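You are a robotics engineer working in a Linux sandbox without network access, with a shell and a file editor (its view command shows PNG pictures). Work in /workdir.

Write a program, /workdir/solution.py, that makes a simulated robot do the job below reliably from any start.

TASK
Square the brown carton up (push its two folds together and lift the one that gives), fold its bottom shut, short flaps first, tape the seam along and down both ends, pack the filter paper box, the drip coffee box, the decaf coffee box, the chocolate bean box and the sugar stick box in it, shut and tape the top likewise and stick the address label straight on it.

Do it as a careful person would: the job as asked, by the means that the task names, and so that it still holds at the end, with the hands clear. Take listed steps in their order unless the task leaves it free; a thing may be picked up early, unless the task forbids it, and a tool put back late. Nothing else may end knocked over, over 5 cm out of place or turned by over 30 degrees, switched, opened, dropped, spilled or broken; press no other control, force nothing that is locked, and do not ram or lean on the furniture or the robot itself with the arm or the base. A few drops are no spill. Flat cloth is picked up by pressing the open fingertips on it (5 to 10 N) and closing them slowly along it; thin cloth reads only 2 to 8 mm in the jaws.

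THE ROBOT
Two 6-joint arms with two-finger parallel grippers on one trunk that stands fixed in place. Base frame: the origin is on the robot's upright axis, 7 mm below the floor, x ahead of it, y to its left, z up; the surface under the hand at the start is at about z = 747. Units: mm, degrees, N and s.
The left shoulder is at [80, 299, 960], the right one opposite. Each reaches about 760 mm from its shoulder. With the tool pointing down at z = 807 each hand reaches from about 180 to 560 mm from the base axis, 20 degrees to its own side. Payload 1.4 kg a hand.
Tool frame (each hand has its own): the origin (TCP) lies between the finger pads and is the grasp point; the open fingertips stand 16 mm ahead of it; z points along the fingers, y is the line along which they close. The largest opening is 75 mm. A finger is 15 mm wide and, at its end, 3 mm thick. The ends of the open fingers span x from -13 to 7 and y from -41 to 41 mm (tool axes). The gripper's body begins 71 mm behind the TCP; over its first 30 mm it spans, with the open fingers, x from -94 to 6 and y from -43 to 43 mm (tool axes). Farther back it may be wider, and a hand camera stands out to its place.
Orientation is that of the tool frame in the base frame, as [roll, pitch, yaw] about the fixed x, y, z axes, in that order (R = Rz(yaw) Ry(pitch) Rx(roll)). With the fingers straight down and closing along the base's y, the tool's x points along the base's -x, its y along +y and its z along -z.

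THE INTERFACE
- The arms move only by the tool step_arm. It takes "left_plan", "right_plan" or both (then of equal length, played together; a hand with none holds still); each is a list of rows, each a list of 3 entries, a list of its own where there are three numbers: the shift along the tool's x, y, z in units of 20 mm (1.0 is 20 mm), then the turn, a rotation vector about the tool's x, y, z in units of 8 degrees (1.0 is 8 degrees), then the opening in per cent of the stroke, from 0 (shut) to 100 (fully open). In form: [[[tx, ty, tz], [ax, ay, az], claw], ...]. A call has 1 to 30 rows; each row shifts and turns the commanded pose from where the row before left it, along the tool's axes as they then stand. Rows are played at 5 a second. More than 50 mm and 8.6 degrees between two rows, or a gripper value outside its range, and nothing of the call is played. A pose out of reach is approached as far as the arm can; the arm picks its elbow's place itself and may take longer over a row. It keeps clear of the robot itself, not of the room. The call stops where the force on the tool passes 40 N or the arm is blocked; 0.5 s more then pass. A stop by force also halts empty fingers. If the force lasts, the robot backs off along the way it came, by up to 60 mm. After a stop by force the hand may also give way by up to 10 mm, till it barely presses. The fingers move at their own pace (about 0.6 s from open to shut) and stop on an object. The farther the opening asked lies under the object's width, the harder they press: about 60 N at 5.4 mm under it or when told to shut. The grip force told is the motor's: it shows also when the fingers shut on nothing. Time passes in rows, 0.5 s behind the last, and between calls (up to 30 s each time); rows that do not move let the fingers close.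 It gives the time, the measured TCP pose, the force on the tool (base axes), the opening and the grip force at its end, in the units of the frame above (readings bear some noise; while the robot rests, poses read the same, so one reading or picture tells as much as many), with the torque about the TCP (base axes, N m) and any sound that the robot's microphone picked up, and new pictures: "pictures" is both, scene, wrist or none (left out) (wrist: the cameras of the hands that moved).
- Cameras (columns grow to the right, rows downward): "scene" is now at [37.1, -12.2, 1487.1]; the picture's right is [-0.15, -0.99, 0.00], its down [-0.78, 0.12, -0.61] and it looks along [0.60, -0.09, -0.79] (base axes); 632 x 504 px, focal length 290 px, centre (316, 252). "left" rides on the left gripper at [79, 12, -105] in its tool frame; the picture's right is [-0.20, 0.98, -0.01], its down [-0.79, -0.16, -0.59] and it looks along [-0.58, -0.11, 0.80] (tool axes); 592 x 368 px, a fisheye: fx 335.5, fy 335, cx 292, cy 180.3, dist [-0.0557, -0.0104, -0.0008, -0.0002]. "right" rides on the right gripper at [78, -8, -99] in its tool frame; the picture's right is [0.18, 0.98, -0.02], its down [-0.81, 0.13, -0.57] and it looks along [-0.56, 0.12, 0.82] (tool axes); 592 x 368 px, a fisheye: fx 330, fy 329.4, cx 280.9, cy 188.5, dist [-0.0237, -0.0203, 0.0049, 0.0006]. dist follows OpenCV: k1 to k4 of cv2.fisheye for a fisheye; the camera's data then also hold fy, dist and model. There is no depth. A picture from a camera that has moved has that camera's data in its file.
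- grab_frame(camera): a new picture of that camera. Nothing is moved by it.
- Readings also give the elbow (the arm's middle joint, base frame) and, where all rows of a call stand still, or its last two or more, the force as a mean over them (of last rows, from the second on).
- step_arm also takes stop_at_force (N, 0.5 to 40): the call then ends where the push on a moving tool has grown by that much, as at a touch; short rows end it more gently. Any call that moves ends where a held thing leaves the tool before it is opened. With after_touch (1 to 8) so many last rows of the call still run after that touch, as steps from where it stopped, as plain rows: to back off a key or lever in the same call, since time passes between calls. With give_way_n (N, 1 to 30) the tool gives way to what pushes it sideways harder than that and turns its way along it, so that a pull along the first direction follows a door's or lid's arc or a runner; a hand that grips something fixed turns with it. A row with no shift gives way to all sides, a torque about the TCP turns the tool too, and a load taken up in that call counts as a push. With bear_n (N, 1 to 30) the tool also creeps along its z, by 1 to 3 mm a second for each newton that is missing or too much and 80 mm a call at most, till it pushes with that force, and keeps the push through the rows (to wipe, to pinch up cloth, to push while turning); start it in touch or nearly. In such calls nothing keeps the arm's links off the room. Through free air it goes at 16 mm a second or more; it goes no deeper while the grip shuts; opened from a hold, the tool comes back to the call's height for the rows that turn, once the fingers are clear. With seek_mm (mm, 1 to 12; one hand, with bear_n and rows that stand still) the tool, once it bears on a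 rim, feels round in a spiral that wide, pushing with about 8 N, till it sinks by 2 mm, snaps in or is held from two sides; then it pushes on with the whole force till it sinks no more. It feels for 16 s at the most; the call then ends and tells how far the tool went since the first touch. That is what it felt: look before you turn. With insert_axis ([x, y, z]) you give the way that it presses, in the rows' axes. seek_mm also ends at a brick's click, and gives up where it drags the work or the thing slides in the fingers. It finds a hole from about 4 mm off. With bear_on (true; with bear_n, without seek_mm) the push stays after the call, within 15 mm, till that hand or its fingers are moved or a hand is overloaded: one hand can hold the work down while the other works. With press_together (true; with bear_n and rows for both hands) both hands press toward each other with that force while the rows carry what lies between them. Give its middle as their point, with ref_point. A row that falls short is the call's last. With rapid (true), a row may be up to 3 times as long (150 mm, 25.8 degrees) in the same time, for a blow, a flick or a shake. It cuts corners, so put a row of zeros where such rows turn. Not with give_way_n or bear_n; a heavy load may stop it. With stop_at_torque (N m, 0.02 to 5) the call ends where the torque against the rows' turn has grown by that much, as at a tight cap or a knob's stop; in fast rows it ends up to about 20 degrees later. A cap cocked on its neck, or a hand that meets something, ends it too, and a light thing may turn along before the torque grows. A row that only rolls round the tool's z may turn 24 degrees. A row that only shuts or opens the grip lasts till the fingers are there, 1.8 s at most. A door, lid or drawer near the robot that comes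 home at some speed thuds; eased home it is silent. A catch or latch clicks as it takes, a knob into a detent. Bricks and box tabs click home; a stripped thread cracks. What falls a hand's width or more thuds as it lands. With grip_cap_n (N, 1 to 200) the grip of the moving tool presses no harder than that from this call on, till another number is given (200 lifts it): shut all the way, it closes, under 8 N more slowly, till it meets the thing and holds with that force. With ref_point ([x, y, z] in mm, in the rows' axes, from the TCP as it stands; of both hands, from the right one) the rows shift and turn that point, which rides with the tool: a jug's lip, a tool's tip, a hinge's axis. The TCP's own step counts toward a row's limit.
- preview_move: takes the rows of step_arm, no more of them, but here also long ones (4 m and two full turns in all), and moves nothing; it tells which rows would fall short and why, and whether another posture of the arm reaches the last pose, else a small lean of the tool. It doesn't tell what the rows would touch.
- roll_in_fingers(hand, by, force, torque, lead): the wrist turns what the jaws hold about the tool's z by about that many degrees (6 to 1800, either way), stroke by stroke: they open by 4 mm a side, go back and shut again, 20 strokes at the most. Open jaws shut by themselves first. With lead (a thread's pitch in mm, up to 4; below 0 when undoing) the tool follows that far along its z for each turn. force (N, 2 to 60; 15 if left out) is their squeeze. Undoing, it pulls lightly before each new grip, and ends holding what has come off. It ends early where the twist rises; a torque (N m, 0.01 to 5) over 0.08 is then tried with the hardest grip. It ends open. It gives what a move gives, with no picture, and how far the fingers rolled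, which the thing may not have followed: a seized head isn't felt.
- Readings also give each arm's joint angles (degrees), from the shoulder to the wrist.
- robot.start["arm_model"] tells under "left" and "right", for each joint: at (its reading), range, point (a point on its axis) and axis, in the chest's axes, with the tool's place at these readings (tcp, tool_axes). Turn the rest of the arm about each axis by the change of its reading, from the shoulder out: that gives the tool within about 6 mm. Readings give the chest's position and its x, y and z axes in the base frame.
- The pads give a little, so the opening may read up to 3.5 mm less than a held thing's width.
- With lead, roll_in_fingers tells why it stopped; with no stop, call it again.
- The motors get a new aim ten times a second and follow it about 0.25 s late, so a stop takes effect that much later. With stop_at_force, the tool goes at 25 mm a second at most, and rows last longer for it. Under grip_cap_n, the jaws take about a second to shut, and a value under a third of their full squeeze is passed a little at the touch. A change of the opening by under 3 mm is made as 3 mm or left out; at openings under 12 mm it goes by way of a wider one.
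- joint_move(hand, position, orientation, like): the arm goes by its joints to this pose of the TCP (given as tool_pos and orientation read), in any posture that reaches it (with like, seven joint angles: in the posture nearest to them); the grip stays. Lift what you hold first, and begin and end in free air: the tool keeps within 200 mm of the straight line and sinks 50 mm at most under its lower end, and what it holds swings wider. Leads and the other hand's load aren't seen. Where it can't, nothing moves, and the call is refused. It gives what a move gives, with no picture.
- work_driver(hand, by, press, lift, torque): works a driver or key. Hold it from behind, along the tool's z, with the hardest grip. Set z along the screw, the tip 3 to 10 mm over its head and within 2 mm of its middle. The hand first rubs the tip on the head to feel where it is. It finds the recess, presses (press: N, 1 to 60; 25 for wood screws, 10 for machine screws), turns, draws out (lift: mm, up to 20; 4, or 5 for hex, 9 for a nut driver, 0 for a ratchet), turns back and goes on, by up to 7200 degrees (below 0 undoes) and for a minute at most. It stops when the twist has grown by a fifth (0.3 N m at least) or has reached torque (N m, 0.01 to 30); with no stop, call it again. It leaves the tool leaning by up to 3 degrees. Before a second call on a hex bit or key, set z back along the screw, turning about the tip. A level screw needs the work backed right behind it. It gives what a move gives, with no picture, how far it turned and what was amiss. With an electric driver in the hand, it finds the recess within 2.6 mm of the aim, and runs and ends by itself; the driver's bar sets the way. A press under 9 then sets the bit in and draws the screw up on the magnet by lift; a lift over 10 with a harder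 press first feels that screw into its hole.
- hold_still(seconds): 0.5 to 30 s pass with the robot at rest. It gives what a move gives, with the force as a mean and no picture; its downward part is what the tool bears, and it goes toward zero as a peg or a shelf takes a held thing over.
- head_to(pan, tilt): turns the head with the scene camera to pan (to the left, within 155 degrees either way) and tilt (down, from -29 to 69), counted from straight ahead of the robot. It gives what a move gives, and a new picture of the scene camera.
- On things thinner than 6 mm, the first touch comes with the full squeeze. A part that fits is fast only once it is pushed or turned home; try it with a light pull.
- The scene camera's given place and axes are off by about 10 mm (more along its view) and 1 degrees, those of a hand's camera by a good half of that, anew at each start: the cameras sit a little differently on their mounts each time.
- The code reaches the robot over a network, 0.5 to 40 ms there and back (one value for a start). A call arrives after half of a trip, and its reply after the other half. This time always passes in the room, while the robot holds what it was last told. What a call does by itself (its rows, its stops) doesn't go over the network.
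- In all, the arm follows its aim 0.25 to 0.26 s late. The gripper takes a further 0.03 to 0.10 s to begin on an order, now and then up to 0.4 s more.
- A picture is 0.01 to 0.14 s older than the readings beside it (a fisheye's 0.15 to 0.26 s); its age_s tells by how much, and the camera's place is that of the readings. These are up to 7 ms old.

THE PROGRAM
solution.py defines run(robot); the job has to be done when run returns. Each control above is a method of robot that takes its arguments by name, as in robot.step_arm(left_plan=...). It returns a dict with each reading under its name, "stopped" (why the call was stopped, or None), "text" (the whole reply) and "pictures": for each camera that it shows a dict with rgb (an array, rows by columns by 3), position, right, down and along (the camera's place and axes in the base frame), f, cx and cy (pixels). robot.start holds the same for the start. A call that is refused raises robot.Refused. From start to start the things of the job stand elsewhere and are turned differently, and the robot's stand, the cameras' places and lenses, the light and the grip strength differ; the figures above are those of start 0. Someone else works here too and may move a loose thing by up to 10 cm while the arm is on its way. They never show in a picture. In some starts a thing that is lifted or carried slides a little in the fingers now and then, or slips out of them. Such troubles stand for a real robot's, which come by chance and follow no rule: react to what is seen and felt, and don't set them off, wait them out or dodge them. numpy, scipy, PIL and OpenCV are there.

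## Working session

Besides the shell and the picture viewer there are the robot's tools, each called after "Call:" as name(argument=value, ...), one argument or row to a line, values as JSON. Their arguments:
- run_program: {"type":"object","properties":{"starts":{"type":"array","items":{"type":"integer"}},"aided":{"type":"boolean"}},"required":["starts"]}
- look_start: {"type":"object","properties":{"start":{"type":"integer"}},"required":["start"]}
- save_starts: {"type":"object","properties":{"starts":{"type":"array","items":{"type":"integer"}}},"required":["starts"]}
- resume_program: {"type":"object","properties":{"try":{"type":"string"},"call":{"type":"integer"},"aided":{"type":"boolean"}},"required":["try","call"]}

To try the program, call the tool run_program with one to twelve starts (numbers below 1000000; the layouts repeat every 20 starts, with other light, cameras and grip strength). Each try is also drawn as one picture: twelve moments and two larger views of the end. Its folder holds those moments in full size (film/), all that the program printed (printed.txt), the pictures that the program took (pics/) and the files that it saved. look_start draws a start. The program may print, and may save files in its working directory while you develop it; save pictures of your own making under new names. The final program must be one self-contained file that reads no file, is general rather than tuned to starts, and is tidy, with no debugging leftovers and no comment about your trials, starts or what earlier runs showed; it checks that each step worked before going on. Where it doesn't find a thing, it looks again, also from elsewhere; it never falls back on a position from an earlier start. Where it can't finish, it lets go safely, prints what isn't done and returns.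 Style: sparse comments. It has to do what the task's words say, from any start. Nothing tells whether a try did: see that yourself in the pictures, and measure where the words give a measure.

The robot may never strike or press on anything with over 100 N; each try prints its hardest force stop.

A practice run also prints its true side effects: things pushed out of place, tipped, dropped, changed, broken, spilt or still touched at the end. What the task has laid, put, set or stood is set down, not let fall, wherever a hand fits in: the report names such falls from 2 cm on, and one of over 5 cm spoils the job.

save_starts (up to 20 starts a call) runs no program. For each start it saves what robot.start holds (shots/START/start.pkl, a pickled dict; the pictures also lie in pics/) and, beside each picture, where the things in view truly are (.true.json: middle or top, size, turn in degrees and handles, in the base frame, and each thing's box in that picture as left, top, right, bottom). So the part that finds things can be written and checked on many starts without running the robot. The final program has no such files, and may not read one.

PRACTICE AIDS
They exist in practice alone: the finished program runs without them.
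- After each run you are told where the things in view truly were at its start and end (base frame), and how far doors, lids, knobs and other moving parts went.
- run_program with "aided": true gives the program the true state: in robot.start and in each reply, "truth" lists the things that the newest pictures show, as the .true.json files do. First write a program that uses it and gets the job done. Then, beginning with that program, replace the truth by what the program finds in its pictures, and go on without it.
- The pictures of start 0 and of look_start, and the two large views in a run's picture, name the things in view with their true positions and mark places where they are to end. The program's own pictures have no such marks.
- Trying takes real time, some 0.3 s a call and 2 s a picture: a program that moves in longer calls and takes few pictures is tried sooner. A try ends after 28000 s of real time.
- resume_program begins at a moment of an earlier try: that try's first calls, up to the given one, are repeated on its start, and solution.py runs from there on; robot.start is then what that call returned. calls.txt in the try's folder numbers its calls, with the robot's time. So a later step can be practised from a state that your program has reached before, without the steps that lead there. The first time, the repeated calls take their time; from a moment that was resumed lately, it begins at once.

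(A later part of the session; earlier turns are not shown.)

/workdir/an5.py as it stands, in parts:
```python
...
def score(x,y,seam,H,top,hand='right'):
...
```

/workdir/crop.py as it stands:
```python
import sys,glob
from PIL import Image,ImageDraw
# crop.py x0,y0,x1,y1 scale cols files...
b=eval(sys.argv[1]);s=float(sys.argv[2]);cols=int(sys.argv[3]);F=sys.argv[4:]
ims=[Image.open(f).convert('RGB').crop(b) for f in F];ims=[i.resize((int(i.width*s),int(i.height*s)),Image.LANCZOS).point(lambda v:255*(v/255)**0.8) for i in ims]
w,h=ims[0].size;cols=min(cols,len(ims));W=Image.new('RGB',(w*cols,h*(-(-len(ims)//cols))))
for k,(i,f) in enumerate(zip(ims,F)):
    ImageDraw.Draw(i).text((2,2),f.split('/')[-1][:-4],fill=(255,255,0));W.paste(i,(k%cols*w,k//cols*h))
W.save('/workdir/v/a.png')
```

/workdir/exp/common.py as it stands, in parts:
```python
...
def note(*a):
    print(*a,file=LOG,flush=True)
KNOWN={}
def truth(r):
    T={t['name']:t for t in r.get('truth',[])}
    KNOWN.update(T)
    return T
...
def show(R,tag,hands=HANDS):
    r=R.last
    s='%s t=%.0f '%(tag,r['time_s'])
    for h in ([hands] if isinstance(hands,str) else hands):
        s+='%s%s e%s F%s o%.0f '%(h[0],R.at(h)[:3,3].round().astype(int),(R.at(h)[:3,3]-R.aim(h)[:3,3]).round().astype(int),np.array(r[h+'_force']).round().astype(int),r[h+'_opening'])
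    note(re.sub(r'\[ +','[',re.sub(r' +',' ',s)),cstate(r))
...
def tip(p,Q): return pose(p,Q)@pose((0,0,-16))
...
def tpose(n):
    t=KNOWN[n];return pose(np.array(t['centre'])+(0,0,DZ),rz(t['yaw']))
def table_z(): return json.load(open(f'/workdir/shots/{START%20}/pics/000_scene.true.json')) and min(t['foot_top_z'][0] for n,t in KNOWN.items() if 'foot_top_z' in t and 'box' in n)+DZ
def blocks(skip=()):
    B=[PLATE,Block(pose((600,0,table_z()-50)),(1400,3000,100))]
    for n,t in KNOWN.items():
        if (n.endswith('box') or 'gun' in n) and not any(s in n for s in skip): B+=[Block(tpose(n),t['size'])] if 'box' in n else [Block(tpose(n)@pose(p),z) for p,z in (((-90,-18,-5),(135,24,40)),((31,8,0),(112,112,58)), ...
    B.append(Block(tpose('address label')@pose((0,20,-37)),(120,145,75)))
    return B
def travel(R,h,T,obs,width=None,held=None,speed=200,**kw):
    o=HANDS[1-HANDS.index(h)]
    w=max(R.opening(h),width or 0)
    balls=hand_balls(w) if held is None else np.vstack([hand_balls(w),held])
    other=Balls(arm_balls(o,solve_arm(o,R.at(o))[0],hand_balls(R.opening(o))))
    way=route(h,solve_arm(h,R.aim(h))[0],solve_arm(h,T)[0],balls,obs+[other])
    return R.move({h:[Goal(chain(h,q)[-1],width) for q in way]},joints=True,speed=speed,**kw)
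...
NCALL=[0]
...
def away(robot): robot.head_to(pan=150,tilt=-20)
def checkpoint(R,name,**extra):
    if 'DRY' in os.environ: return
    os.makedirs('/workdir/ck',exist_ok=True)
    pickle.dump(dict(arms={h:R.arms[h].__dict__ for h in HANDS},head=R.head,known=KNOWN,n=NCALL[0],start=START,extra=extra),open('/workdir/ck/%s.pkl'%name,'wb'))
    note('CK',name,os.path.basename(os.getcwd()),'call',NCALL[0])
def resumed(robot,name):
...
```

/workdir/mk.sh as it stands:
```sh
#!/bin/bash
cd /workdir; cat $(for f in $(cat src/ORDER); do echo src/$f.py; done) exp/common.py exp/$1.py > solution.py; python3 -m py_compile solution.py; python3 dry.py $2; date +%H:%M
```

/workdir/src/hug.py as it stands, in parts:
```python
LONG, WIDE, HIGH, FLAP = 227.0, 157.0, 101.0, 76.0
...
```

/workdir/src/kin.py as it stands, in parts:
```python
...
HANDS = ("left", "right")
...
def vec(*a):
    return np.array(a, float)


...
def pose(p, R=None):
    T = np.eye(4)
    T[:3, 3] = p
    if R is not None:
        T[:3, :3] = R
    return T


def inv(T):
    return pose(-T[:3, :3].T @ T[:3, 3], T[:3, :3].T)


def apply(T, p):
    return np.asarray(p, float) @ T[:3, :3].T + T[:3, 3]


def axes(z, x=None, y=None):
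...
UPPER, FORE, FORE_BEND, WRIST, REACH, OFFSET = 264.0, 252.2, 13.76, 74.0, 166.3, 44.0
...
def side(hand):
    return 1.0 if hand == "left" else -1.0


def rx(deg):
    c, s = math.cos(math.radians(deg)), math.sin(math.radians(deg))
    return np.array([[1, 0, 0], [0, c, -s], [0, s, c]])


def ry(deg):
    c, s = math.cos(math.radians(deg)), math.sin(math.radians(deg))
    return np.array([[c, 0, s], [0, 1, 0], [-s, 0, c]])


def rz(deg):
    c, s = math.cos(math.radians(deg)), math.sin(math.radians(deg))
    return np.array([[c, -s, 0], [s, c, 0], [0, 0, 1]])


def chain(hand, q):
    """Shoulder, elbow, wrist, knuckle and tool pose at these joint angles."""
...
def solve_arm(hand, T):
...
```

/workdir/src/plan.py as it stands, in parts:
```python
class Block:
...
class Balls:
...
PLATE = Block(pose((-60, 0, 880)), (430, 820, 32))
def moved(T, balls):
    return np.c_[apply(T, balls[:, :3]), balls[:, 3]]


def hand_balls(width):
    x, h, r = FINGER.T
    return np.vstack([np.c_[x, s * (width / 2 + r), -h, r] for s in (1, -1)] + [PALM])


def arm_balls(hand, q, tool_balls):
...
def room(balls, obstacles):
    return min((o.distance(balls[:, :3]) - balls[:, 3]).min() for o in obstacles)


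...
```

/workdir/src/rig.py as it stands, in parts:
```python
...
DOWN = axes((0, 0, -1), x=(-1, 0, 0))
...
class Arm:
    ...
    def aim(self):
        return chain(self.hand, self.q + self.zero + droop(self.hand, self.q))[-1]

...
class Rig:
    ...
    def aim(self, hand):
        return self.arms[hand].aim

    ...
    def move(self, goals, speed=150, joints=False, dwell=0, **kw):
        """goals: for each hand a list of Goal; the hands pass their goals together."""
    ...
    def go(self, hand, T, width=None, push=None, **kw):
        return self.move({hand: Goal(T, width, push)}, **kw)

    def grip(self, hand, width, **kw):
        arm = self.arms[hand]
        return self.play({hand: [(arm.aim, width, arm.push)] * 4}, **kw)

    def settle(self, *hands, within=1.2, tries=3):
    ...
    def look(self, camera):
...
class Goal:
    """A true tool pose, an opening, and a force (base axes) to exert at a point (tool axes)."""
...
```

Call:
resume_program(
  try="047_start0",
  call=126,
  aided=true,
)

```text
start 0: the program crashed; ended at 317 s after 2 calls; force stops 0; side effects: mo carton front bottom is still touched; mo gun is still touched; picture: runs/048_start0/film.png
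truly, at the start (base frame, mm): brown carton middle [436.0, 54.0, 748.0], turned -94.0 degrees; filter paper box middle [618.0, 102.0, 761.0], turned 123.0 degrees; brown carton inside top [392.0, 57.0, 825.0], turned -94.0 degrees; drip coffee box middle [556.0, 224.0, 767.0], turned -10.0 degrees; decaf coffee box middle [620.0, 367.0, 767.0], turned 90.0 degrees; chocolate bean box middle [439.0, 298.0, 764.0], turned 178.0 degrees; sugar stick box middle [324.0, 360.0, 762.0], turned 8.0 degrees; address label middle [374.0, -428.0, 822.0], turned -94.0 degrees; brown carton back bottom flap middle [338.0, -90.0, 758.0], turned to 0.0 degrees (shut 90.0, open 0.0); brown carton front bottom flap middle [348.0, 60.0, 748.0], turned to 0.0 degrees (shut 90.0, open 0.0); brown carton back wall middle [427.0, -95.0, 758.0], turned to 178.0 degrees (shut 90.0, open 0.0); brown carton left bottom flap middle [354.0, 95.0, 755.0], turned to 0.0 degrees (shut 90.0, open 0.0); brown carton left wall middle [439.0, 89.0, 755.0], turned to 2.0 degrees (shut 90.0, open 0.0); brown carton back top flap middle [516.0, -101.0, 758.0], turned to 0.0 degrees (shut 90.0, open 0.0); brown carton front top flap middle [525.0, 49.0, 748.0], turned to 0.0 degrees (shut 90.0, open 0.0); brown carton left top flap middle [523.0, 84.0, 755.0], turned to 0.0 degrees (shut 90.0, open 0.0)
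truly, at the end (base frame, mm): brown carton middle [384.0, -8.0, 873.0], turned -48.0 degrees; brown carton inside top [441.0, 44.0, 918.0], turned -48.0 degrees; drip coffee box middle [556.0, 224.0, 767.0], turned -10.0 degrees; decaf coffee box middle [620.0, 367.0, 767.0], turned 90.0 degrees; chocolate bean box middle [439.0, 298.0, 764.0], turned 178.0 degrees; sugar stick box middle [324.0, 360.0, 762.0], turned 8.0 degrees; address label middle [374.0, -428.0, 822.0], turned -94.0 degrees; brown carton front bottom flap middle [413.0, 18.0, 924.0], turned to 90.4 degrees (shut 90.0, open 0.0); brown carton left bottom flap middle [393.0, 95.0, 918.0], turned to 93.0 degrees (shut 90.0, open 0.0); red tape gun middle [281.0, 229.0, 1011.0], turned -48.0 degrees; brown carton left wall middle [369.0, 124.0, 873.0], turned to 87.5 degrees (shut 90.0, open 0.0); brown carton back bottom flap middle [474.0, 65.0, 924.0], turned to 90.0 degrees (shut 90.0, open 0.0); brown carton right bottom flap middle [494.0, -12.0, 918.0], turned to 92.7 degrees (shut 90.0, open 0.0); brown carton back wall middle [503.0, 90.0, 873.0], turned to 92.5 degrees (shut 90.0, open 0.0); brown carton front top flap middle [385.0, -7.0, 784.0], turned to 0.7 degrees (shut 90.0, open 0.0); brown carton left top flap middle [369.0, 124.0, 788.0], turned to 1.1 degrees (shut 90.0, open 0.0)
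truly, parts that move: brown carton back bottom flap turns from 90 (shut) to 0 (open) degrees: 0 at the start, 0 to 90.1 on the way, 90 at the end; brown carton front bottom flap turns from 90 (shut) to 0 (open) degrees: 0 at the start, 0 to 90.4 on the way, 90.4 at the end; brown carton back wall turns from 90 (shut) to 0 (open) degrees: 178 at the start, 92.5 to 178 on the way, 92.5 at the end; brown carton left bottom flap turns from 90 (shut) to 0 (open) degrees: 0 at the start, 0 to 93 on the way, 93 at the end; brown carton left wall turns from 90 (shut) to 0 (open) degrees: 2 at the start, 2 to 87.5 on the way, 87.5 at the end; brown carton back top flap turns from 90 (shut) to 0 (open) degrees: 0 at the start, 0 to 0 on the way, 0 at the end; brown carton front top flap turns from 90 (shut) to 0 (open) degrees: 0 at the start, 0 to 0.9 on the way, 0.7 at the end; brown carton left top flap turns from 90 (shut) to 0 (open) degrees: 0 at the start, 0 to 1.1 on the way, 1.1 at the end
Traceback (most recent call last):
  File "solution.py", line 903, in run
    do('corner',gun(122,10,76,(0,0,-2)),gun(130,2,76),gun(128,-8,76))
    ~~^^^^^^^^^^^^^^^^^^^^^^^^^^^^^^^^^^^^^^^^^^^^^^^^^^^^^^^^^^^^^^^
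  File "solution.py", line 902, in do
    R.move({'right':list(G)},pictures='scene',speed=40,dwell=3,**kw);note(tag,apply(inv(F)@R.at('right')@inv(H),ROLLER).round(),(R.last['right_force']@F[:3,:3]).round(),cstate(R.last))
    ~~~~~~^^^^^^^^^^^^^^^^^^^^^^^^^^^^^^^^^^^^^^^^^^^^^^^^^^^^^^^^^^
  File "solution.py", line 343, in move
    return self.play(paths, **kw)
           ~~~~~~~~~^^^^^^^^^^^^^
  File "solution.py", line 299, in play
    raise Trouble(reply["stopped"] or "an arm fell short of its goal")
<run_path>.Trouble: an arm fell short of its goal
```

```bash
cd /workdir && ./L 1 220; ls runs/048_start0/pics | grep png | tr '\n' ' '
```

```text
runs/048_start0
  !call 127  right hand out of reach, : row 5 (row 5: the arm would meet the other arm; short by 4.0 mm and 1.0 degrees) the left upper arm leant on something, up to 12 N
  !call 128  the left upper arm leant on something, up to 6 N
172_left.png 172_scene.png 173_scene.png 
```

```bash
cd /workdir && python3 crop.py 100,170,480,450 2 2 runs/047_start0/pics/169_scene.png runs/048_start0/pics/172_scene.png
```

```text
(no output)
```

View /workdir/v/a.png

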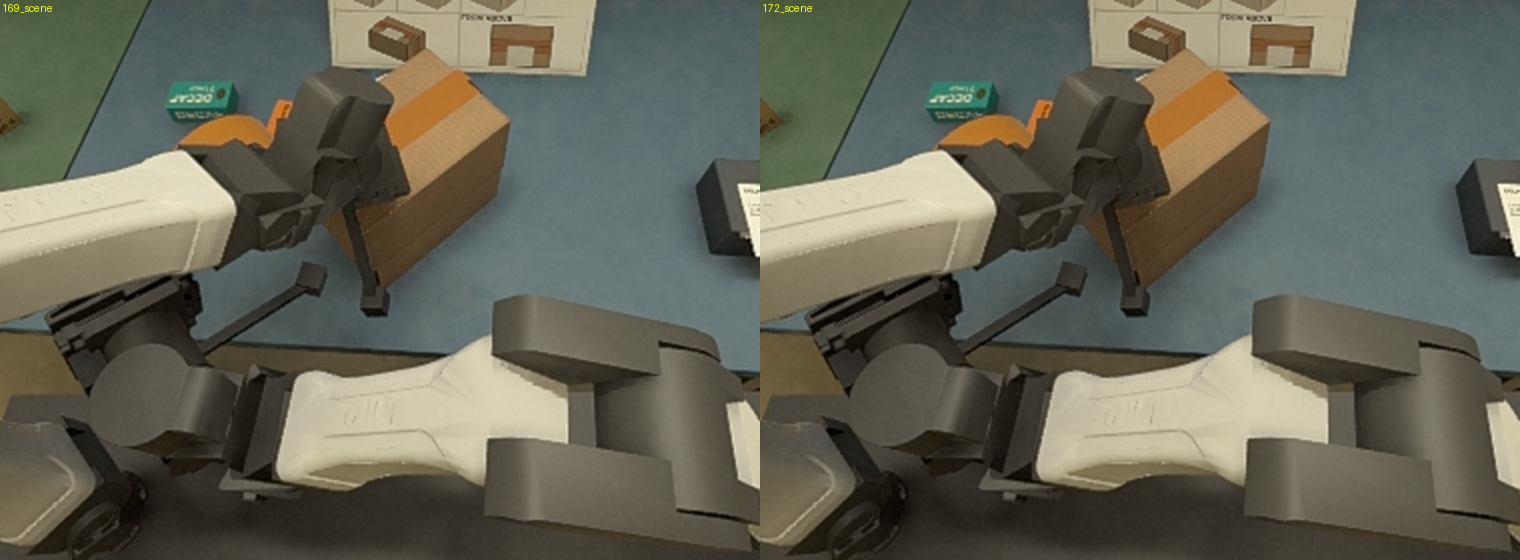

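```bash
cd /workdir
cat > an8.py <<'E'
from dev import *
import sys
from scipy.optimize import differential_evolution
from multiprocessing import Pool
ROLLER=vec(140,-47,0)
GUN=np.array([[x,-18,0,18] for x in range(-140,-20,25)]+[[31+35*math.cos(a),12+35*math.sin(a),0,32] for a in np.arange(0,6.28,0.8)]+[[110,-30,0,28],[140,-47,15,14],[140,-47,-15,14]],float)
MAST=Block(pose((-20,0,1200)),(80,80,700))
def gun_at(roller,seam,lean): return pose(roller,rz(seam)@ry(90-lean)@rx(90))@pose(-ROLLER)
HB=hand_balls(22);LB=hand_balls(0)
def upper(h,q):
    sh,el=chain(h,q)[:2];return np.array([np.r_[sh+k*(el-sh),45] for k in np.linspace(-0.15,1,8)])
def one(G,H):
    q,k=solve_arm('right',G@H)
    if k<-5: return k,None
    B=np.vstack([moved(G,GUN),arm_balls('right',q,HB)])
    return min(k,room(B,[PLATE,MAST])/3,room(B[:len(GUN)+len(HB)],[Balls(upper('right',q))])/3),B
def right(x,y,seam,H,top):
    c=vec(x,y,top);d=rz(seam)[:,0];m=99
    for s,z,leans in ((125,-5,(-10,0,12)),(125,-45,(-10,0,12)),(100,10,(10,25,40))):
        m=min(m,max(one(gun_at(c+s*d+(0,0,z),seam,l),H)[0] for l in leans))
    return m
def L(v,x,y,seam,H,top):
    lean,px,py,az,tilt,spin=v
    c=vec(x,y,top);d=rz(seam)[:,0];F=pose(c,rz(seam+90))
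    T=pose(apply(F,(px,py,0)),rz(az)@ry(tilt)@rz(spin)@DOWN)@pose((0,0,-16))
    q,k=solve_arm('left',T)
    if k<0: return -50+k
    S=[one(gun_at(c+s*d+(0,0,z),seam,l),H) for s,z,l in ((-128,-40,lean),(-125,10,lean))]
    m=min(k for k,_ in S)
    if m<0: return -40+m
    B=arm_balls('left',q,LB);O=np.vstack([B for _,B in S])
    body=Block(F@pose((0,0,-100)),(157,227,200))
    return min(room(np.vstack([B,upper('left',q)]),[Balls(O)]),3*m,4*k,5*room(np.vstack([B[8:16],B[24:]]),[body]))
def job(a):
    th,x,y,seam=a
    H=pose((-45,-18,0),ry(-th)@rz(180)@DOWN)
    r0=min(right(x,y,seam,H,t) for t in (922,846))
    if r0<5: return a,r0,[]
    return a,r0,[differential_evolution(lambda v:-L(v,x,y,seam,H,top),[(50,90),(-60,65),(-95,80),(60,200),(0,75),(-180,180)],maxiter=25,popsize=10,seed=0,polish=False) for top in (922,846)]
if __name__=='__main__':
    J=[(th,x,y,s) for th in (-15,0,15) for x in (400,450,500) for y in (-110,-50,10) for s in (-90,-75,-60,-45,-30,-15)]
    res=Pool(2).map(job,J);pickle.dump(res,open('v/an8.pkl','wb'))
    for i in range(0,len(res),6):
        print(res[i][0][:3],*['%4d:%s'%(a[3],'%2d,%2d,%2d'%(r,-o[0].fun,-o[1].fun) if o else '   --   ') for a,r,o in res[i:i+6]])
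E
time python3 an8.py
```

```text
(-15, 400, -110)  -90:   --     -75:   --     -60:   --     -45:   --     -30:   --     -15:   --   
(-15, 400, -50)  -90:   --     -75:   --     -60:   --     -45:   --     -30:   --     -15:   --   
(-15, 400, 10)  -90:   --     -75:   --     -60:   --     -45:   --     -30:   --     -15:   --   
(-15, 450, -110)  -90:   --     -75:   --     -60:   --     -45:   --     -30:   --     -15:   --   
(-15, 450, -50)  -90:   --     -75:   --     -60:   --     -45:   --     -30:   --     -15:   --   
(-15, 450, 10)  -90:   --     -75:   --     -60:   --     -45:   --     -30: 7,29,-50  -15: 6,16,-50
(-15, 500, -110)  -90:   --     -75:   --     -60:   --     -45:   --     -30:   --     -15:   --   
(-15, 500, -50)  -90:   --     -75:   --     -60:   --     -45: 6,29,-45  -30: 9,22,-50  -15:   --   
(-15, 500, 10)  -90:   --     -75:   --     -60:   --     -45: 8,43, 5  -30:15,33,-48  -15:13,14,-50
(0, 400, -110)  -90: 8,42,28  -75:15,27,16  -60:24,26,25  -45:27,26, 6  -30:26,31,-42  -15:13, 4,-50
(0, 400, -50)  -90:14,23,37  -75:16,15, 9  -60:24,17,24  -45:26,18, 6  -30:31,20, 1  -15:21,20,-44
(0, 400, 10)  -90:23,-50,-47  -75:23,11, 8  -60:24, 6,17  -45:27,12, 6  -30:34,15, 1  -15:29,23, 1
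(0, 450, -110)  -90:17,46,53  -75:24,32,16  -60:26,35,26  -45:32,57,21  -30:27,36,-41  -15:13, 8,-50
(0, 450, -50)  -90:23,13,36  -75:24,34,24  -60:26,31,23  -45:32,29,41  -30:33,65,11  -15:20,26,-43
(0, 450, 10)  -90:25,-50,-50  -75:25,20,28  -60:27,14,17  -45:32,15,30  -30:38,51,22  -15:28,57, 5
(0, 500, -110)  -90:24,23,33  -75:26,46,33  -60:30,25,19  -45:36,38,25  -30:27,47, 0  -15:13,18,-45
(0, 500, -50)  -90:25,-45, 5  -75:26,52,42  -60:30,28,22  -45:38,33,36  -30:34,79,17  -15:20,39,-41
(0, 500, 10)  -90:27,-50,-50  -75:28,11,29  -60:31,26,17  -45:38,34,30  -30:40,54,37  -15:26,69,11
(15, 400, -110)  -90:21,-42, 6  -75:27,16, 2  -60:38,14, 2  -45:41,15,-43  -30:35,12,-43  -15:23,31,-44
(15, 400, -50)  -90:28,-50,-50  -75:28, 9, 4  -60:39, 4, 2  -45:48, 9,-43  -30:44,-41,-43  -15:30,16,-42
(15, 400, 10)  -90:30,-50,-50  -75:35,-50,-44  -60:40,-16,-13  -45:51, 8,-43  -30:50,-41,-43  -15:38, 2,-42
(15, 450, -110)  -90:29,-44, 3  -75:37,32,22  -60:47,25,30  -45:50,50,28  -30:35,55,22  -15:23,35,-43
(15, 450, -50)  -90:35,-50,-50  -75:37, 8,28  -60:50, 8,17  -45:51,21,27  -30:43,47,22  -15:29,55,20
(15, 450, 10)  -90:43,-50,-50  -75:43,-50,-47  -60:50,-9,-5  -45:50, 9,23  -30:48,34,22  -15:26,52,30
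(15, 500, -110)  -90:39,-50,-40  -75:48,53,44  -60:51,21,16  -45:49,53,55  -30:33,76,47  -15: 7,42, 0
(15, 500, -50)  -90:44,-50,-50  -75:48,-20,21  -60:50,22,16  -45:49,42,34  -30:33,78,57  -15: 9,62,30
(15, 500, 10)  -90:48,-50,-50  -75:51,-50,-50  -60:50,21,15  -45:48,25,30  -30:28,59,56  -15: 6,92,49
real	1m22.297s
user	2m42.203s
sys	0m0.132s
```

```bash
cd /workdir && cat > an9.py <<'E'
from an8 import *
from scipy.optimize import minimize
def best(x,y,seam,H,top):
    rg=np.random.default_rng(0);lo=np.array([50,-60,-95,60,0,-180]);hi=np.array([90,65,85,200,80,180])
    V=rg.uniform(lo,hi,(1500,6));s=np.array([L(v,x,y,seam,H,top) for v in V]);out=[]
    for i in np.argsort(-s)[:5]:
        v,f=V[i],s[i]
        for k in range(350):
            u=np.clip(v+rg.normal(0,1,6)*(hi-lo)*0.12*0.992**k*(rg.random(6)<0.6),lo,hi);g=L(u,x,y,seam,H,top)
            if g>f: v,f=u,g
        out.append((round(f),v.round().astype(int).tolist()))
    return max(out)
def job(a):
    th,x,y,seam=a
    H=pose((-45,-18,0),ry(-th)@rz(180)@DOWN)
    r0=min(right(x,y,seam,H,t) for t in (922,846))
    return a,round(r0),[best(x,y,seam,H,top) for top in (922,846)]
if __name__=='__main__':
    J=[(th,x,y,s) for th in (0,12) for x,y in ((440,-50),(440,-100),(475,-50),(475,0)) for s in (-90,-75,-60,-35)]
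    for r in Pool(2).imap(job,J): print(*r,flush=True)
E
time python3 an9.py
```

```text
(0, 440, -50, -90) 22 [(15, [52, -17, 75, 177, 33, 156]), (38, [51, -46, 37, 165, 22, 180])]
(0, 440, -50, -75) 24 [(37, [75, -60, 72, 170, 47, -169]), (24, [58, -60, 64, 173, 37, 174])]
(0, 440, -50, -60) 26 [(31, [76, -55, 17, 112, 41, 100]), (30, [54, 65, 29, 104, 38, -28])]
(0, 440, -50, -35) 34 [(55, [50, 65, 10, 108, 59, -143]), (21, [50, 65, -76, 132, 44, -76])]
(0, 440, -100, -90) 16 [(44, [69, -51, -10, 139, 31, -125]), (52, [67, -13, 19, 149, 34, -163])]
(0, 440, -100, -75) 22 [(34, [76, -59, 85, 185, 47, -154]), (19, [59, 64, 83, 79, 42, 9])]
(0, 440, -100, -60) 26 [(38, [74, -54, 5, 139, 44, -141]), (30, [54, -25, 12, 105, 24, 114])]
(0, 440, -100, -35) 30 [(56, [50, 65, 10, 91, 57, -177]), (5, [50, 65, -95, 142, 35, -86])]
(0, 475, -50, -90) 25 [(-40, [50, 54, -50, 137, 54, -73]), (22, [50, 27, 32, 168, 35, 180])]
(0, 475, -50, -75) 25 [(46, [76, -41, 60, 172, 50, -180]), (33, [61, -39, 45, 175, 43, 180])]
(0, 475, -50, -60) 28 [(31, [76, -36, 45, 160, 42, -152]), (28, [55, 65, 33, 107, 30, -30])]
(0, 475, -50, -35) 36 [(74, [50, 65, 48, 75, 70, -4]), (24, [50, 65, 15, 165, 12, -89])]
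(0, 475, 0, -90) 26 [(-50, [89, 13, -82, 155, 35, 41]), (-50, [89, 13, -82, 155, 35, 41])]
(0, 475, 0, -75) 27 [(22, [58, -28, 32, 192, 49, 180]), (40, [58, -60, 31, 168, 38, -170])]
(0, 475, 0, -60) 29 [(26, [77, -60, 83, 186, 49, -150]), (24, [56, 65, 48, 98, 57, -180])]
(0, 475, 0, -35) 39 [(53, [51, 65, 75, 94, 78, 180]), (41, [50, 65, 72, 91, 67, 5])]
(12, 440, -50, -90) 31 [(-50, [90, -55, -86, 117, 23, -159]), (-50, [81, -47, -66, 182, 19, 176])]
(12, 440, -50, -75) 33 [(26, [68, -56, 84, 198, 43, -137]), (28, [66, -60, 85, 161, 37, 180])]
(12, 440, -50, -60) 46 [(13, [83, -60, 65, 112, 41, 85]), (28, [56, 65, 84, 95, 64, -167])]
(12, 440, -50, -35) 47 [(37, [50, 65, -81, 112, 58, -85]), (18, [50, 65, -76, 132, 44, -76])]
(12, 440, -100, -90) 26 [(3, [50, -31, 62, 143, 71, 83]), (16, [58, -42, 70, 157, 18, 180])]
(12, 440, -100, -75) 32 [(34, [80, -59, 60, 141, 51, -160]), (25, [66, -52, 80, 160, 38, 180])]
(12, 440, -100, -60) 43 [(31, [79, -59, 56, 151, 48, -153]), (34, [59, 65, 71, 85, 33, -13])]
(12, 440, -100, -35) 40 [(44, [50, 63, 42, 77, 52, -75]), (18, [50, 65, -76, 132, 44, -76])]
(12, 475, -50, -90) 37 [(-50, [87, -60, 17, 64, 49, -109]), (-50, [90, -7, -43, 166, 22, 102])]
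(12, 475, -50, -75) 40 [(20, [63, -33, 69, 169, 31, 177]), (38, [65, -30, 63, 172, 39, 171])]
(12, 475, -50, -60) 51 [(23, [81, -60, 81, 162, 53, -168]), (28, [58, 62, 85, 91, 64, -164])]
(12, 475, -50, -35) 46 [(62, [50, 65, 44, 90, 64, -103]), (45, [50, 65, 74, 77, 60, -75])]
(12, 475, 0, -90) 44 [(-50, [89, 13, -82, 155, 35, 41]), (-50, [89, 13, -82, 155, 35, 41])]
(12, 475, 0, -75) 45 [(-50, [50, 39, -44, 113, 49, -78]), (4, [50, 47, -1, 172, 46, -141])]
(12, 475, 0, -60) 51 [(11, [75, -60, 85, 180, 51, -136]), (9, [61, -60, 85, 142, 38, 147])]
(12, 475, 0, -35) 48 [(53, [50, 65, 75, 95, 78, 180]), (45, [50, 65, 82, 83, 67, -7])]
real	0m51.644s
user	1m41.741s
sys	0m0.071s
```

```bash
cd /workdir && cat lay.py | head -40; python3 lay.py; ls v
```

```text
from dev import *
ims=[]
S=0.25
for s in range(20):
    T=json.load(open(f'cal/{s}_truth.json'))
    im=np.full((int(900*S),int(1500*S),3),255,np.uint8)
    P=lambda p:(int((750-p[1])*S),int((880-p[0])*S))
    def rect(c,yaw,size,col,th=1):
        pts=apply(pose((c[0],c[1],0),rz(yaw)),np.array([[-1,-1,0],[1,-1,0],[1,1,0],[-1,1,0]])*vec(size[0],size[1],0)/2)
        cv2.polylines(im,[np.array([P(p) for p in pts])],True,col,th)
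    rect((50,0),0,(200,820),(150,150,150))
    T={**true_things(s),**T};c=T['brown carton inside'];C=pose(c['top'],rz(c['yaw']+90))@pose((44.5,0,0))
    rect(apply(C,(0,-75,0)),c['yaw']+90,(253,370),(150,90,0))
    for n,t in T.items():
        if n.endswith('box'): rect(t['centre'],t['yaw'],t['size'],(0,0,255))
        elif 'gun' in n: rect(t['centre'],t['yaw'],t['size'],(255,0,0))
        elif 'label' in n: rect(t['centre'],t['yaw'],t['size'],(0,150,0))
        elif 'carton' not in n and 'size' in t and 'centre' in t: rect(t['centre'],t['yaw'],t['size'],(200,0,200))
    cv2.putText(im,'%d z%d'%(s,T['sugar stick box']['foot_top_z'][0]),(2,12),0,0.4,(0,0,0))
    cv2.drawMarker(im,P((400,0)),(0,0,0),0,8)
    cv2.rectangle(im,(0,0),(im.shape[1]-1,im.shape[0]-1),(0,0,0))
    ims.append(im)
tile(ims,4)
a.png
an8.pkl
```

View /workdir/v/a.png

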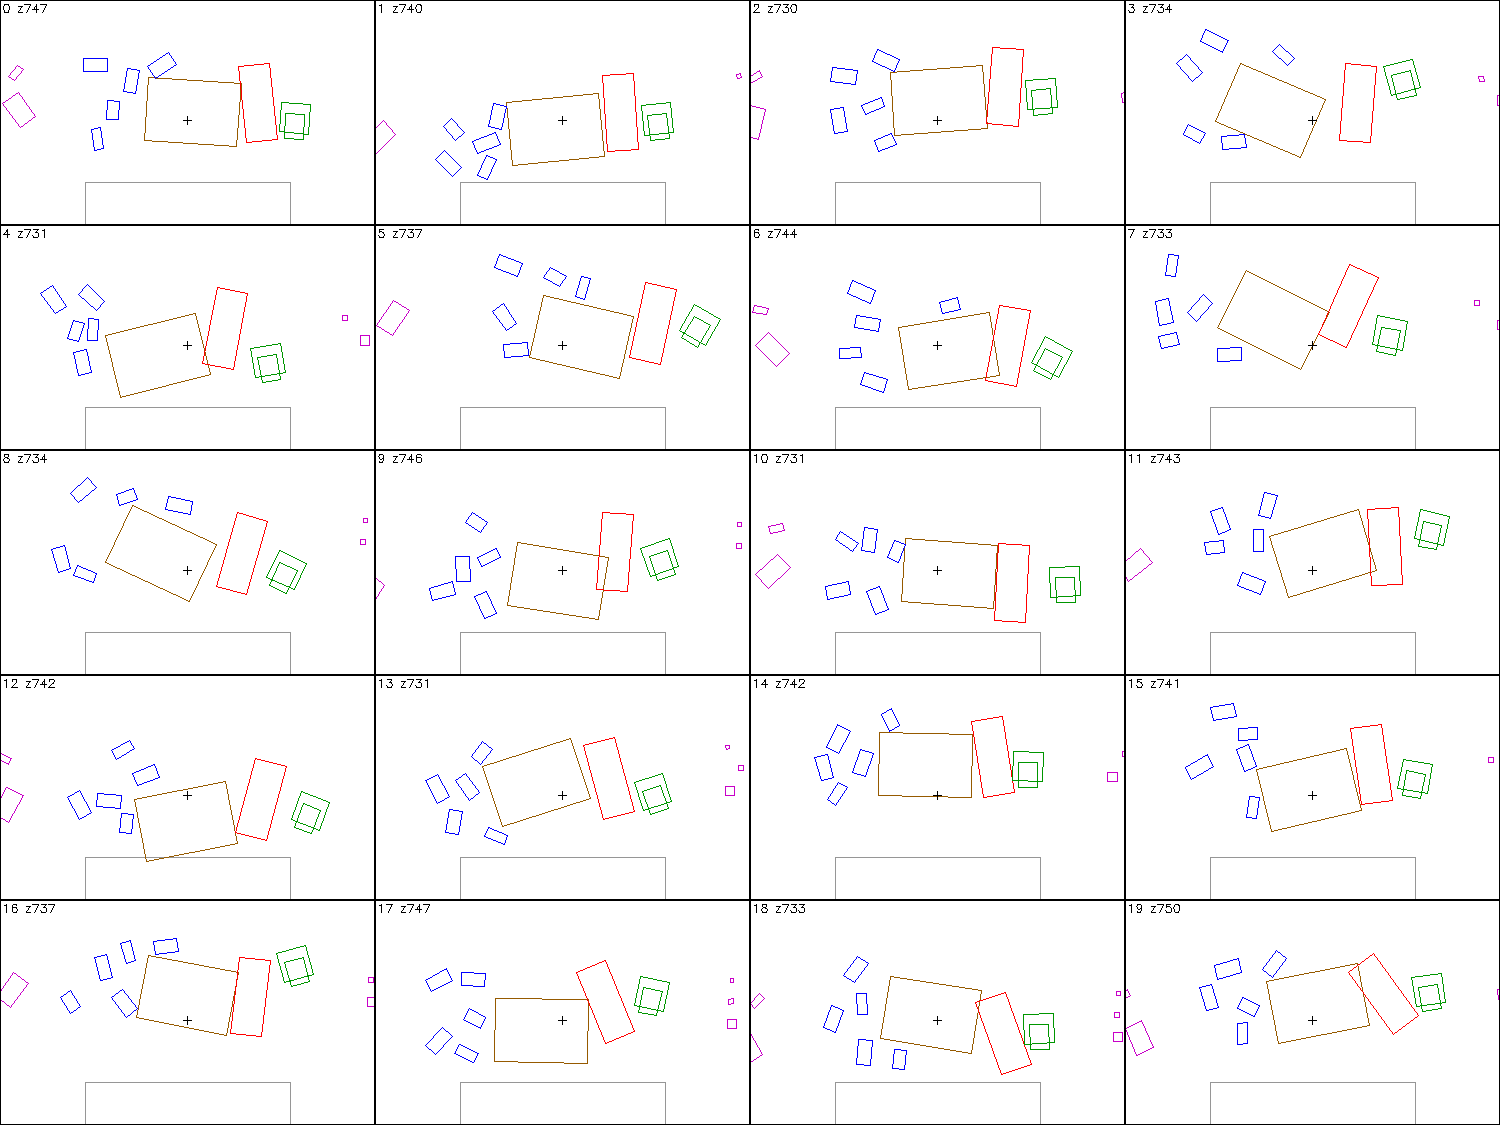

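```bash
cd /workdir
cat > an10.py <<'E'
from an9 import *
def job(a):
    th,x,y,seam=a
    H=pose((-70,-18,0),ry(-th)@rz(180)@DOWN)
    r0=min(right(x,y,seam,H,t) for t in (912,840))
    return a,round(r0),[best(x,y,seam,H,top)[0] for top in (912,840)]
if __name__=='__main__':
    J=[(th,x,y,s) for th in (-6,0,8) for x in (410,440,470) for y in (-90,-125,-160) for s in (-100,-90,-80,-70)]
    res=Pool(2).map(job,J)
    for i in range(0,len(res),4): print(res[i][0][:3],*['%4d: %2d,%3d,%3d'%(a[3],r,*o) for a,r,o in res[i:i+4]])
E
time python3 an10.py
```

```text
(-6, 410, -90) -100: 12, 23, 35  -90: 11, 44, 37  -80: 12, 32, 16  -70: 16, 25, 21
(-6, 410, -125) -100:  8, 35, 45  -90:  8, 47, 34  -80: 12, 30, 13  -70: 15, 31, 21
(-6, 410, -160) -100:  5, 49, 49  -90:  6, 45, 29  -80: 12, 26, 10  -70: 14, 32, 21
(-6, 440, -90) -100: 13,  8, 26  -90: 15, 38, 49  -80: 16, 39, 24  -70: 16, 25, 17
(-6, 440, -125) -100: 13, 27, 35  -90: 13, 57, 44  -80: 16, 36, 15  -70: 16, 24, 16
(-6, 440, -160) -100: 10, 42, 43  -90: 12, 54, 44  -80: 15, 31, 13  -70: 15, 25, 15
(-6, 470, -90) -100: 14,-44,  5  -90: 16, 31, 44  -80: 16, 49, 37  -70: 17, 27, 14
(-6, 470, -125) -100: 14, 15, 26  -90: 16, 49, 54  -80: 16, 44, 31  -70: 17, 24, 12
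(-6, 470, -160) -100: 15, 32, 36  -90: 16, 64, 53  -80: 16, 38, 27  -70: 16, 21, 10
(0, 410, -90) -100: 16,-41, 19  -90: 15, 31, 42  -80: 16, 30, 21  -70: 24, 19, 15
(0, 410, -125) -100: 12, 19, 31  -90: 12, 50, 37  -80: 16, 31, 19  -70: 25, 22, 22
(0, 410, -160) -100:  9, 37, 41  -90: 10, 45, 33  -80: 18, 27, 15  -70: 25, 30, 21
(0, 440, -90) -100: 21,-47,  3  -90: 20, 23, 36  -80: 21, 41, 28  -70: 28, 26, 17
(0, 440, -125) -100: 17, 22, 21  -90: 17, 43, 50  -80: 22, 37, 25  -70: 28, 25, 21
(0, 440, -160) -100: 14, 26, 34  -90: 15, 57, 45  -80: 24, 29, 19  -70: 29, 28, 20
(0, 470, -90) -100: 26,-50,-46  -90: 26, 12, 31  -80: 28, 49, 38  -70: 31, 29, 17
(0, 470, -125) -100: 22,  1, 13  -90: 23, 34, 41  -80: 28, 42, 35  -70: 31, 26, 20
(0, 470, -160) -100: 20, 28, 25  -90: 21, 55, 53  -80: 28, 41, 32  -70: 31, 20, 15
(8, 410, -90) -100: 23,-50,-50  -90: 22,  5, 19  -80: 22, 30, 19  -70: 30,  5, 12
(8, 410, -125) -100: 20,-47, 13  -90: 19, 23, 32  -80: 22, 29, 17  -70: 31, 15, 20
(8, 410, -160) -100: 17, 28, 27  -90: 17, 32, 33  -80: 24, 25, 18  -70: 33, 29, 28
(8, 440, -90) -100: 28,-50,-50  -90: 26,-42, 13  -80: 28, 34, 34  -70: 36, 16, 11
(8, 440, -125) -100: 24,-50,-40  -90: 24, 13, 32  -80: 28, 40, 29  -70: 37, 22, 19
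(8, 440, -160) -100: 21, 14, 26  -90: 22, 39, 41  -80: 30, 34, 26  -70: 37, 27, 25
(8, 470, -90) -100: 32,-50,-50  -90: 32,-47,  4  -80: 33, 27, 42  -70: 43, 30, 21
(8, 470, -125) -100: 29,-50,-46  -90: 29, 13, 23  -80: 34, 51, 40  -70: 43, 29, 17
(8, 470, -160) -100: 26,-42, 24  -90: 27, 31, 39  -80: 36, 47, 36  -70: 43, 26, 21
real	2m54.877s
user	5m42.094s
sys	0m0.113s
```

```bash
cd /workdir
cat > t2.py <<'E'
from an8 import *
def search(score,lo,hi,n=600,keep=3,steps=250):
    rg=np.random.default_rng(0);lo,hi=np.array(lo,float),np.array(hi,float)
    V=rg.uniform(lo,hi,(n,len(lo)));s=np.array([score(v) for v in V]);out=[]
    for i in np.argsort(-s)[:keep]:
        v,f=V[i],s[i]
        for k in range(steps):
            u=np.clip(v+rg.normal(0,1,len(lo))*(hi-lo)*0.15*0.05**(k/steps)*(rg.random(len(lo))<0.6),lo,hi);g=score(u)
            if g>f: v,f=u,g
        out.append((round(f,1),v.round().astype(int).tolist()))
    return max(out)
if __name__=='__main__':
  HR=pose((-47,-18,0),ry(-15)@DOWN)
  HL=pose((-73,-18,0),ry(-2))
  print(HL.round(2))
  carton=Block(pose((445,130,870)),(157,227,254))
  def sc(v):
    G=pose(v[:3],rz(v[3])@ry(v[4])@rx(90+v[5]));m=99
    for h,H in (('right',HR),('left',HL)):
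        for back in (0,60):
            q,k=solve_arm(h,G@H@pose((0,0,-back)));m=min(m,k,room(arm_balls(h,q,hand_balls(45)),[carton,PLATE,MAST])/2)
    return min(m,room(moved(G,GUN),[carton,PLATE,MAST])/2)
  print(search(sc,(300,-150,950,-40,-60,-10),(520,100,1200,40,60,10)))
  print(search(sc,(300,-150,950,-40,-60,-10),(440,100,1200,40,60,10)))
  print(search(sc,(300,-150,950,-40,120,-10),(520,100,1200,40,240,10)))
  A=moved(HR,hand_balls(22));B=moved(HL,hand_balls(22));print(room(A,[Balls(B)]))
E
python3 t2.py
```

```text
[[  1.     0.    -0.03 -73.  ]
 [  0.     1.     0.   -18.  ]
 [  0.03   0.     1.     0.  ]
 [  0.     0.     0.     1.  ]]
(np.float64(28.0), [301, -60, 1178, -8, 9, -6])
(np.float64(27.7), [350, -3, 1181, 0, 21, -10])
(np.float64(9.3), [300, 0, 1124, -13, 165, -10])
8.254085304368793
```

```bash
cd /workdir && cat > t3.py <<'E'
from an9 import *
for th in (-6,-2):
  H=pose((-73,-18,0),ry(-th)@rz(180)@DOWN)
  for x,y,s in ((445,-130,-88),(425,-130,-90)):
    print(th,x,y,[best(x,y,s,H,t) for t in (920,846)])
E
python3 t3.py
```

```text
-6 445 -130 [(57, [81, -55, 6, 143, 39, -139]), (45, [68, -31, 25, 138, 36, -155])]
-6 425 -130 [(54, [79, -28, 28, 152, 41, -156]), (41, [66, -55, 65, 161, 25, 180])]
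-2 445 -130 [(54, [78, -45, 15, 133, 41, -166]), (46, [69, -53, 56, 152, 26, 178])]
-2 425 -130 [(52, [77, -21, 47, 159, 40, 180]), (44, [68, -60, 21, 115, 34, -153])]
```

```bash
cd /workdir && cat >> exp/common.py <<'E'
def endgoal(F,h,y,z,width,tilt,push=(0,0,0),x=0):
    s=side(h)
    return Goal(F@tip((x,y,z),axes(rx(-s*tilt)@vec(0,0,-1),x=(0,s,0))),width,push=F[:3,:3]@push)
def gstate(R,h,H,tag):
    show(R,tag)
    g=truth(R.last).get('red tape gun');G=R.at(h)@inv(H);o=vec(-4,4,-4)
    if g: note('    cerr',apply(inv(G),np.array(g['centre'])+o).round(),'herr',(apply(inv(G),np.array(g['handles'][0])+o)-(-94,-18,0)).round(),'tilt',g['tilt'],round(math.degrees(math.acos(G[2,2]))))
COM=vec(18,-3,-5)
E
cat > exp/e30.py <<'E'
def run(robot):
    R,x=resumed(robot,'fl3');z0=table_z()
    robot.head_to(pan=0,tilt=56);NCALL[0]+=1
    F0=pose((430,5,z0+177),rz(-1));F1=pose((425,130,z0+177),rz(0))
    body=lambda F,up=50: Block(F@pose((0,0,-88+up/2)),(WIDE,LONG,176+up))
    def at(F,gap,f): return {h:endgoal(F,h,side(h)*(LONG/2+gap),-85,70,60,(0,-side(h)*f,0)) for h in HANDS}
    def do(*S,**kw): R.move({h:[s[h] for s in S] for h in HANDS},**kw)
    for h in HANDS: travel(R,h,at(F0,25,0)[h].T,blocks()+[body(F0)],70)
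    do(at(F0,0,0),at(F0,0,3),at(F1,0,3),speed=50,dwell=2,pictures='scene');show(R,'slid')
    do(at(F1,0,0),at(F1,25,0),speed=50,pictures='scene');show(R,'off')
    c=KNOWN['brown carton inside'];F=F1 if 'DRY' in os.environ else pose((c['top'][0]-4,c['top'][1]+4,z0+177),rz(c['yaw']+90));note(F[:3,3],c['yaw'])
    HR=pose((-47,-18,0),ry(-15)@DOWN);HL=pose((-73,-18,0),ry(4))
    M=pose((350,-20,1170),rz(-3)@ry(15)@rx(82))
    obs=blocks(['gun'])+[body(F)]
    travel(R,'left',M@HL@pose((0,0,-70)),obs,45)
    G=pose((-4,4,0))@tpose('red tape gun')
    travel(R,'right',pose((0,0,60))@G@HR,blocks()+[body(F)],45);R.go('right',G@HR,speed=60);R.settle('right')
    R.grip('right',0);R.arms['right'].load=(4.6,apply(inv(HR),COM))
    R.go('right',pose((0,0,100))@G@HR,speed=60,dwell=3,pictures='both');gstate(R,'right',HR,'lift')
    travel(R,'right',M@HR,obs,held=moved(inv(HR),GUN),speed=120);R.settle('right')
    R.go('left',M@HL@pose((0,0,-45)),speed=60,dwell=3,pictures='both');gstate(R,'right',HR,'meet')
    R.go('left',M@HL,speed=40);R.settle('left')
    R.grip('left',0,pictures='both');gstate(R,'left',HL,'both')
    R.arms['right'].load=(0,COM);R.arms['left'].load=(4.6,apply(inv(HL),COM))
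    R.move({h:R.aim(h) for h in HANDS},dwell=1)
    R.grip('right',45)
    R.go('right',M@HR@pose((0,0,-70)),speed=60,dwell=2,pictures='both');gstate(R,'left',HL,'given');R.look('left')
    checkpoint(R,'h1',HL=HL,HR=HR,F=F,G=G,M=M)
    away(robot)
E
./mk.sh e30
```

```text
slid t=14 l[423 251 843] e[-1 -7 0] F[0 0 0] o70 r[425 16 84
  File "/workdir/solution.py", line 910, in do
    def do(*S,**kw): R.move({h:[s[h] for s in S] for h in HANDS},**kw)
                     ~~~~~~^^^^^^^^^^^^^^^^^^^^^^^^^^^^^^^^^^^^^^^^^^^
  File "/workdir/solution.py", line 329, in move
    self.arms[h].motor_angles(g.T)
    ~~~~~~~~~~~~~~~~~~~~~~~~~^^^^^
  File "/workdir/solution.py", line 233, in motor_angles
    raise Trouble("the %s hand cannot reach %s" % (self.hand, T[:3, 3].round()))
<run_path>.Trouble: the left hand cannot reach [425. 282. 843.]

02:51
```

```bash
cd /workdir && sed -i 's/return Goal(F@tip((x,y,z),axes(rx(-s\*tilt)@vec(0,0,-1),x=(0,s,0))),width,push=F/return Goal(F@tip((x,y,z),ry(-18)@axes(rx(-s*tilt)@vec(0,0,-1),x=(0,s,0))),width,push=F/' exp/common.py && ./mk.sh e30
```

```text
slid t=15 l[421 250 844] e[-2 -7 1] F[0 0 0] o70 r[422 16 84
  File "/workdir/solution.py", line 910, in do
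    def do(*S,**kw): R.move({h:[s[h] for s in S] for h in HANDS},**kw)
                     ~~~~~~^^^^^^^^^^^^^^^^^^^^^^^^^^^^^^^^^^^^^^^^^^^
  File "/workdir/solution.py", line 329, in move
    self.arms[h].motor_angles(g.T)
    ~~~~~~~~~~~~~~~~~~~~~~~~~^^^^^
  File "/workdir/solution.py", line 233, in motor_angles
    raise Trouble("the %s hand cannot reach %s" % (self.hand, T[:3, 3].round()))
<run_path>.Trouble: the left hand cannot reach [423. 282. 843.]

02:51
```

```bash
cd /workdir && cat > t3.py <<'E'
from dev import *
def tip(p,Q): return pose(p,Q)@pose((0,0,-16))
for flip in (1,-1):
 for tilt in (35,45,60):
  for lean in (0,15,30):
    q,m=solve_arm('left',tip((445,268,830),ry(-lean)@axes(rx(-tilt)@vec(0,0,-1),x=(0,flip,0))));print(flip,tilt,lean,q.round(),round(m))
E
python3 t3.py
```

```text
1 35 0 [ -5.  33.  96.  56.  55. -97.] 21
1 35 15 [ -6.  21. 115.  33.  54. -97.] 21
1 35 30 [ -7.  13. 132.   9.  52. -98.] 20
1 45 0 [ -10.   36.   93.   60.   46. -104.] 14
1 45 15 [ -11.   26.  112.   39.   43. -105.] 13
1 45 30 [ -12.   19.  128.   16.   40. -106.] 12
1 60 0 [ -15.   45.   87.   72.   33. -118.] 0
1 60 15 [ -16.   37.  102.   55.   30. -123.] -5
1 60 30 [ -18.   31.  115.   38.   26. -128.] -10
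-1 35 0 [-16.  42.  92.  56.  56.  71.] 32
-1 35 15 [-17.  34. 108.  36.  52.  69.] 49
-1 35 30 [-19.  29. 122.  14.  48.  68.] 46
-1 45 0 [-18.  48.  89.  61.  48.  65.] 27
-1 45 15 [-20.  41. 102.  42.  43.  62.] 41
-1 45 30 [-21.  37. 114.  22.  38.  60.] 36
-1 60 0 [-21.  59.  80.  72.  36.  52.] 16
-1 60 15 [-22.  55.  89.  59.  32.  47.] 29
-1 60 30 [-22.  51.  97.  44.  26.  42.] 24
```

```bash
cd /workdir && sed -i 's/ry(-18)@axes(rx(-s\*tilt)@vec(0,0,-1),x=(0,s,0))),width,push=F/ry(-10)@axes(rx(-s*tilt)@vec(0,0,-1),x=(0,-s,0))),width,push=F/' exp/common.py && sed -i 's/-85,70,60,/-85,70,50,/; s/(LONG\/2+gap)/(LONG\/2+4+gap)/' exp/e30.py && ./mk.sh e30
```

```text
  File "/workdir/solution.py", line 910, in do
    def do(*S,**kw): R.move({h:[s[h] for s in S] for h in HANDS},**kw)
                     ~~~~~~^^^^^^^^^^^^^^^^^^^^^^^^^^^^^^^^^^^^^^^^^^^
  File "/workdir/solution.py", line 329, in move
    self.arms[h].motor_angles(g.T)
    ~~~~~~~~~~~~~~~~~~~~~~~~~^^^^^
  File "/workdir/solution.py", line 233, in motor_angles
    raise Trouble("the %s hand cannot reach %s" % (self.hand, T[:3, 3].round()))
<run_path>.Trouble: the right hand cannot reach [423.   0. 845.]

02:52
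```

```bash
cd /workdir && sed -i 's/x=(0,-s,0))),width,push=F/x=(0,-1,0))),width,push=F/' exp/common.py && sed -i "s/-85,70,50,/-85,70,55-5*side(h),/" exp/e30.py && ./mk.sh e30
```

```text
[425. 130. 920.] -90.0
given t=53 l[265 -8 1224] e[-9 11 52] F[0 0 0] o0 r[277 -88 
dry ok
02:52
```

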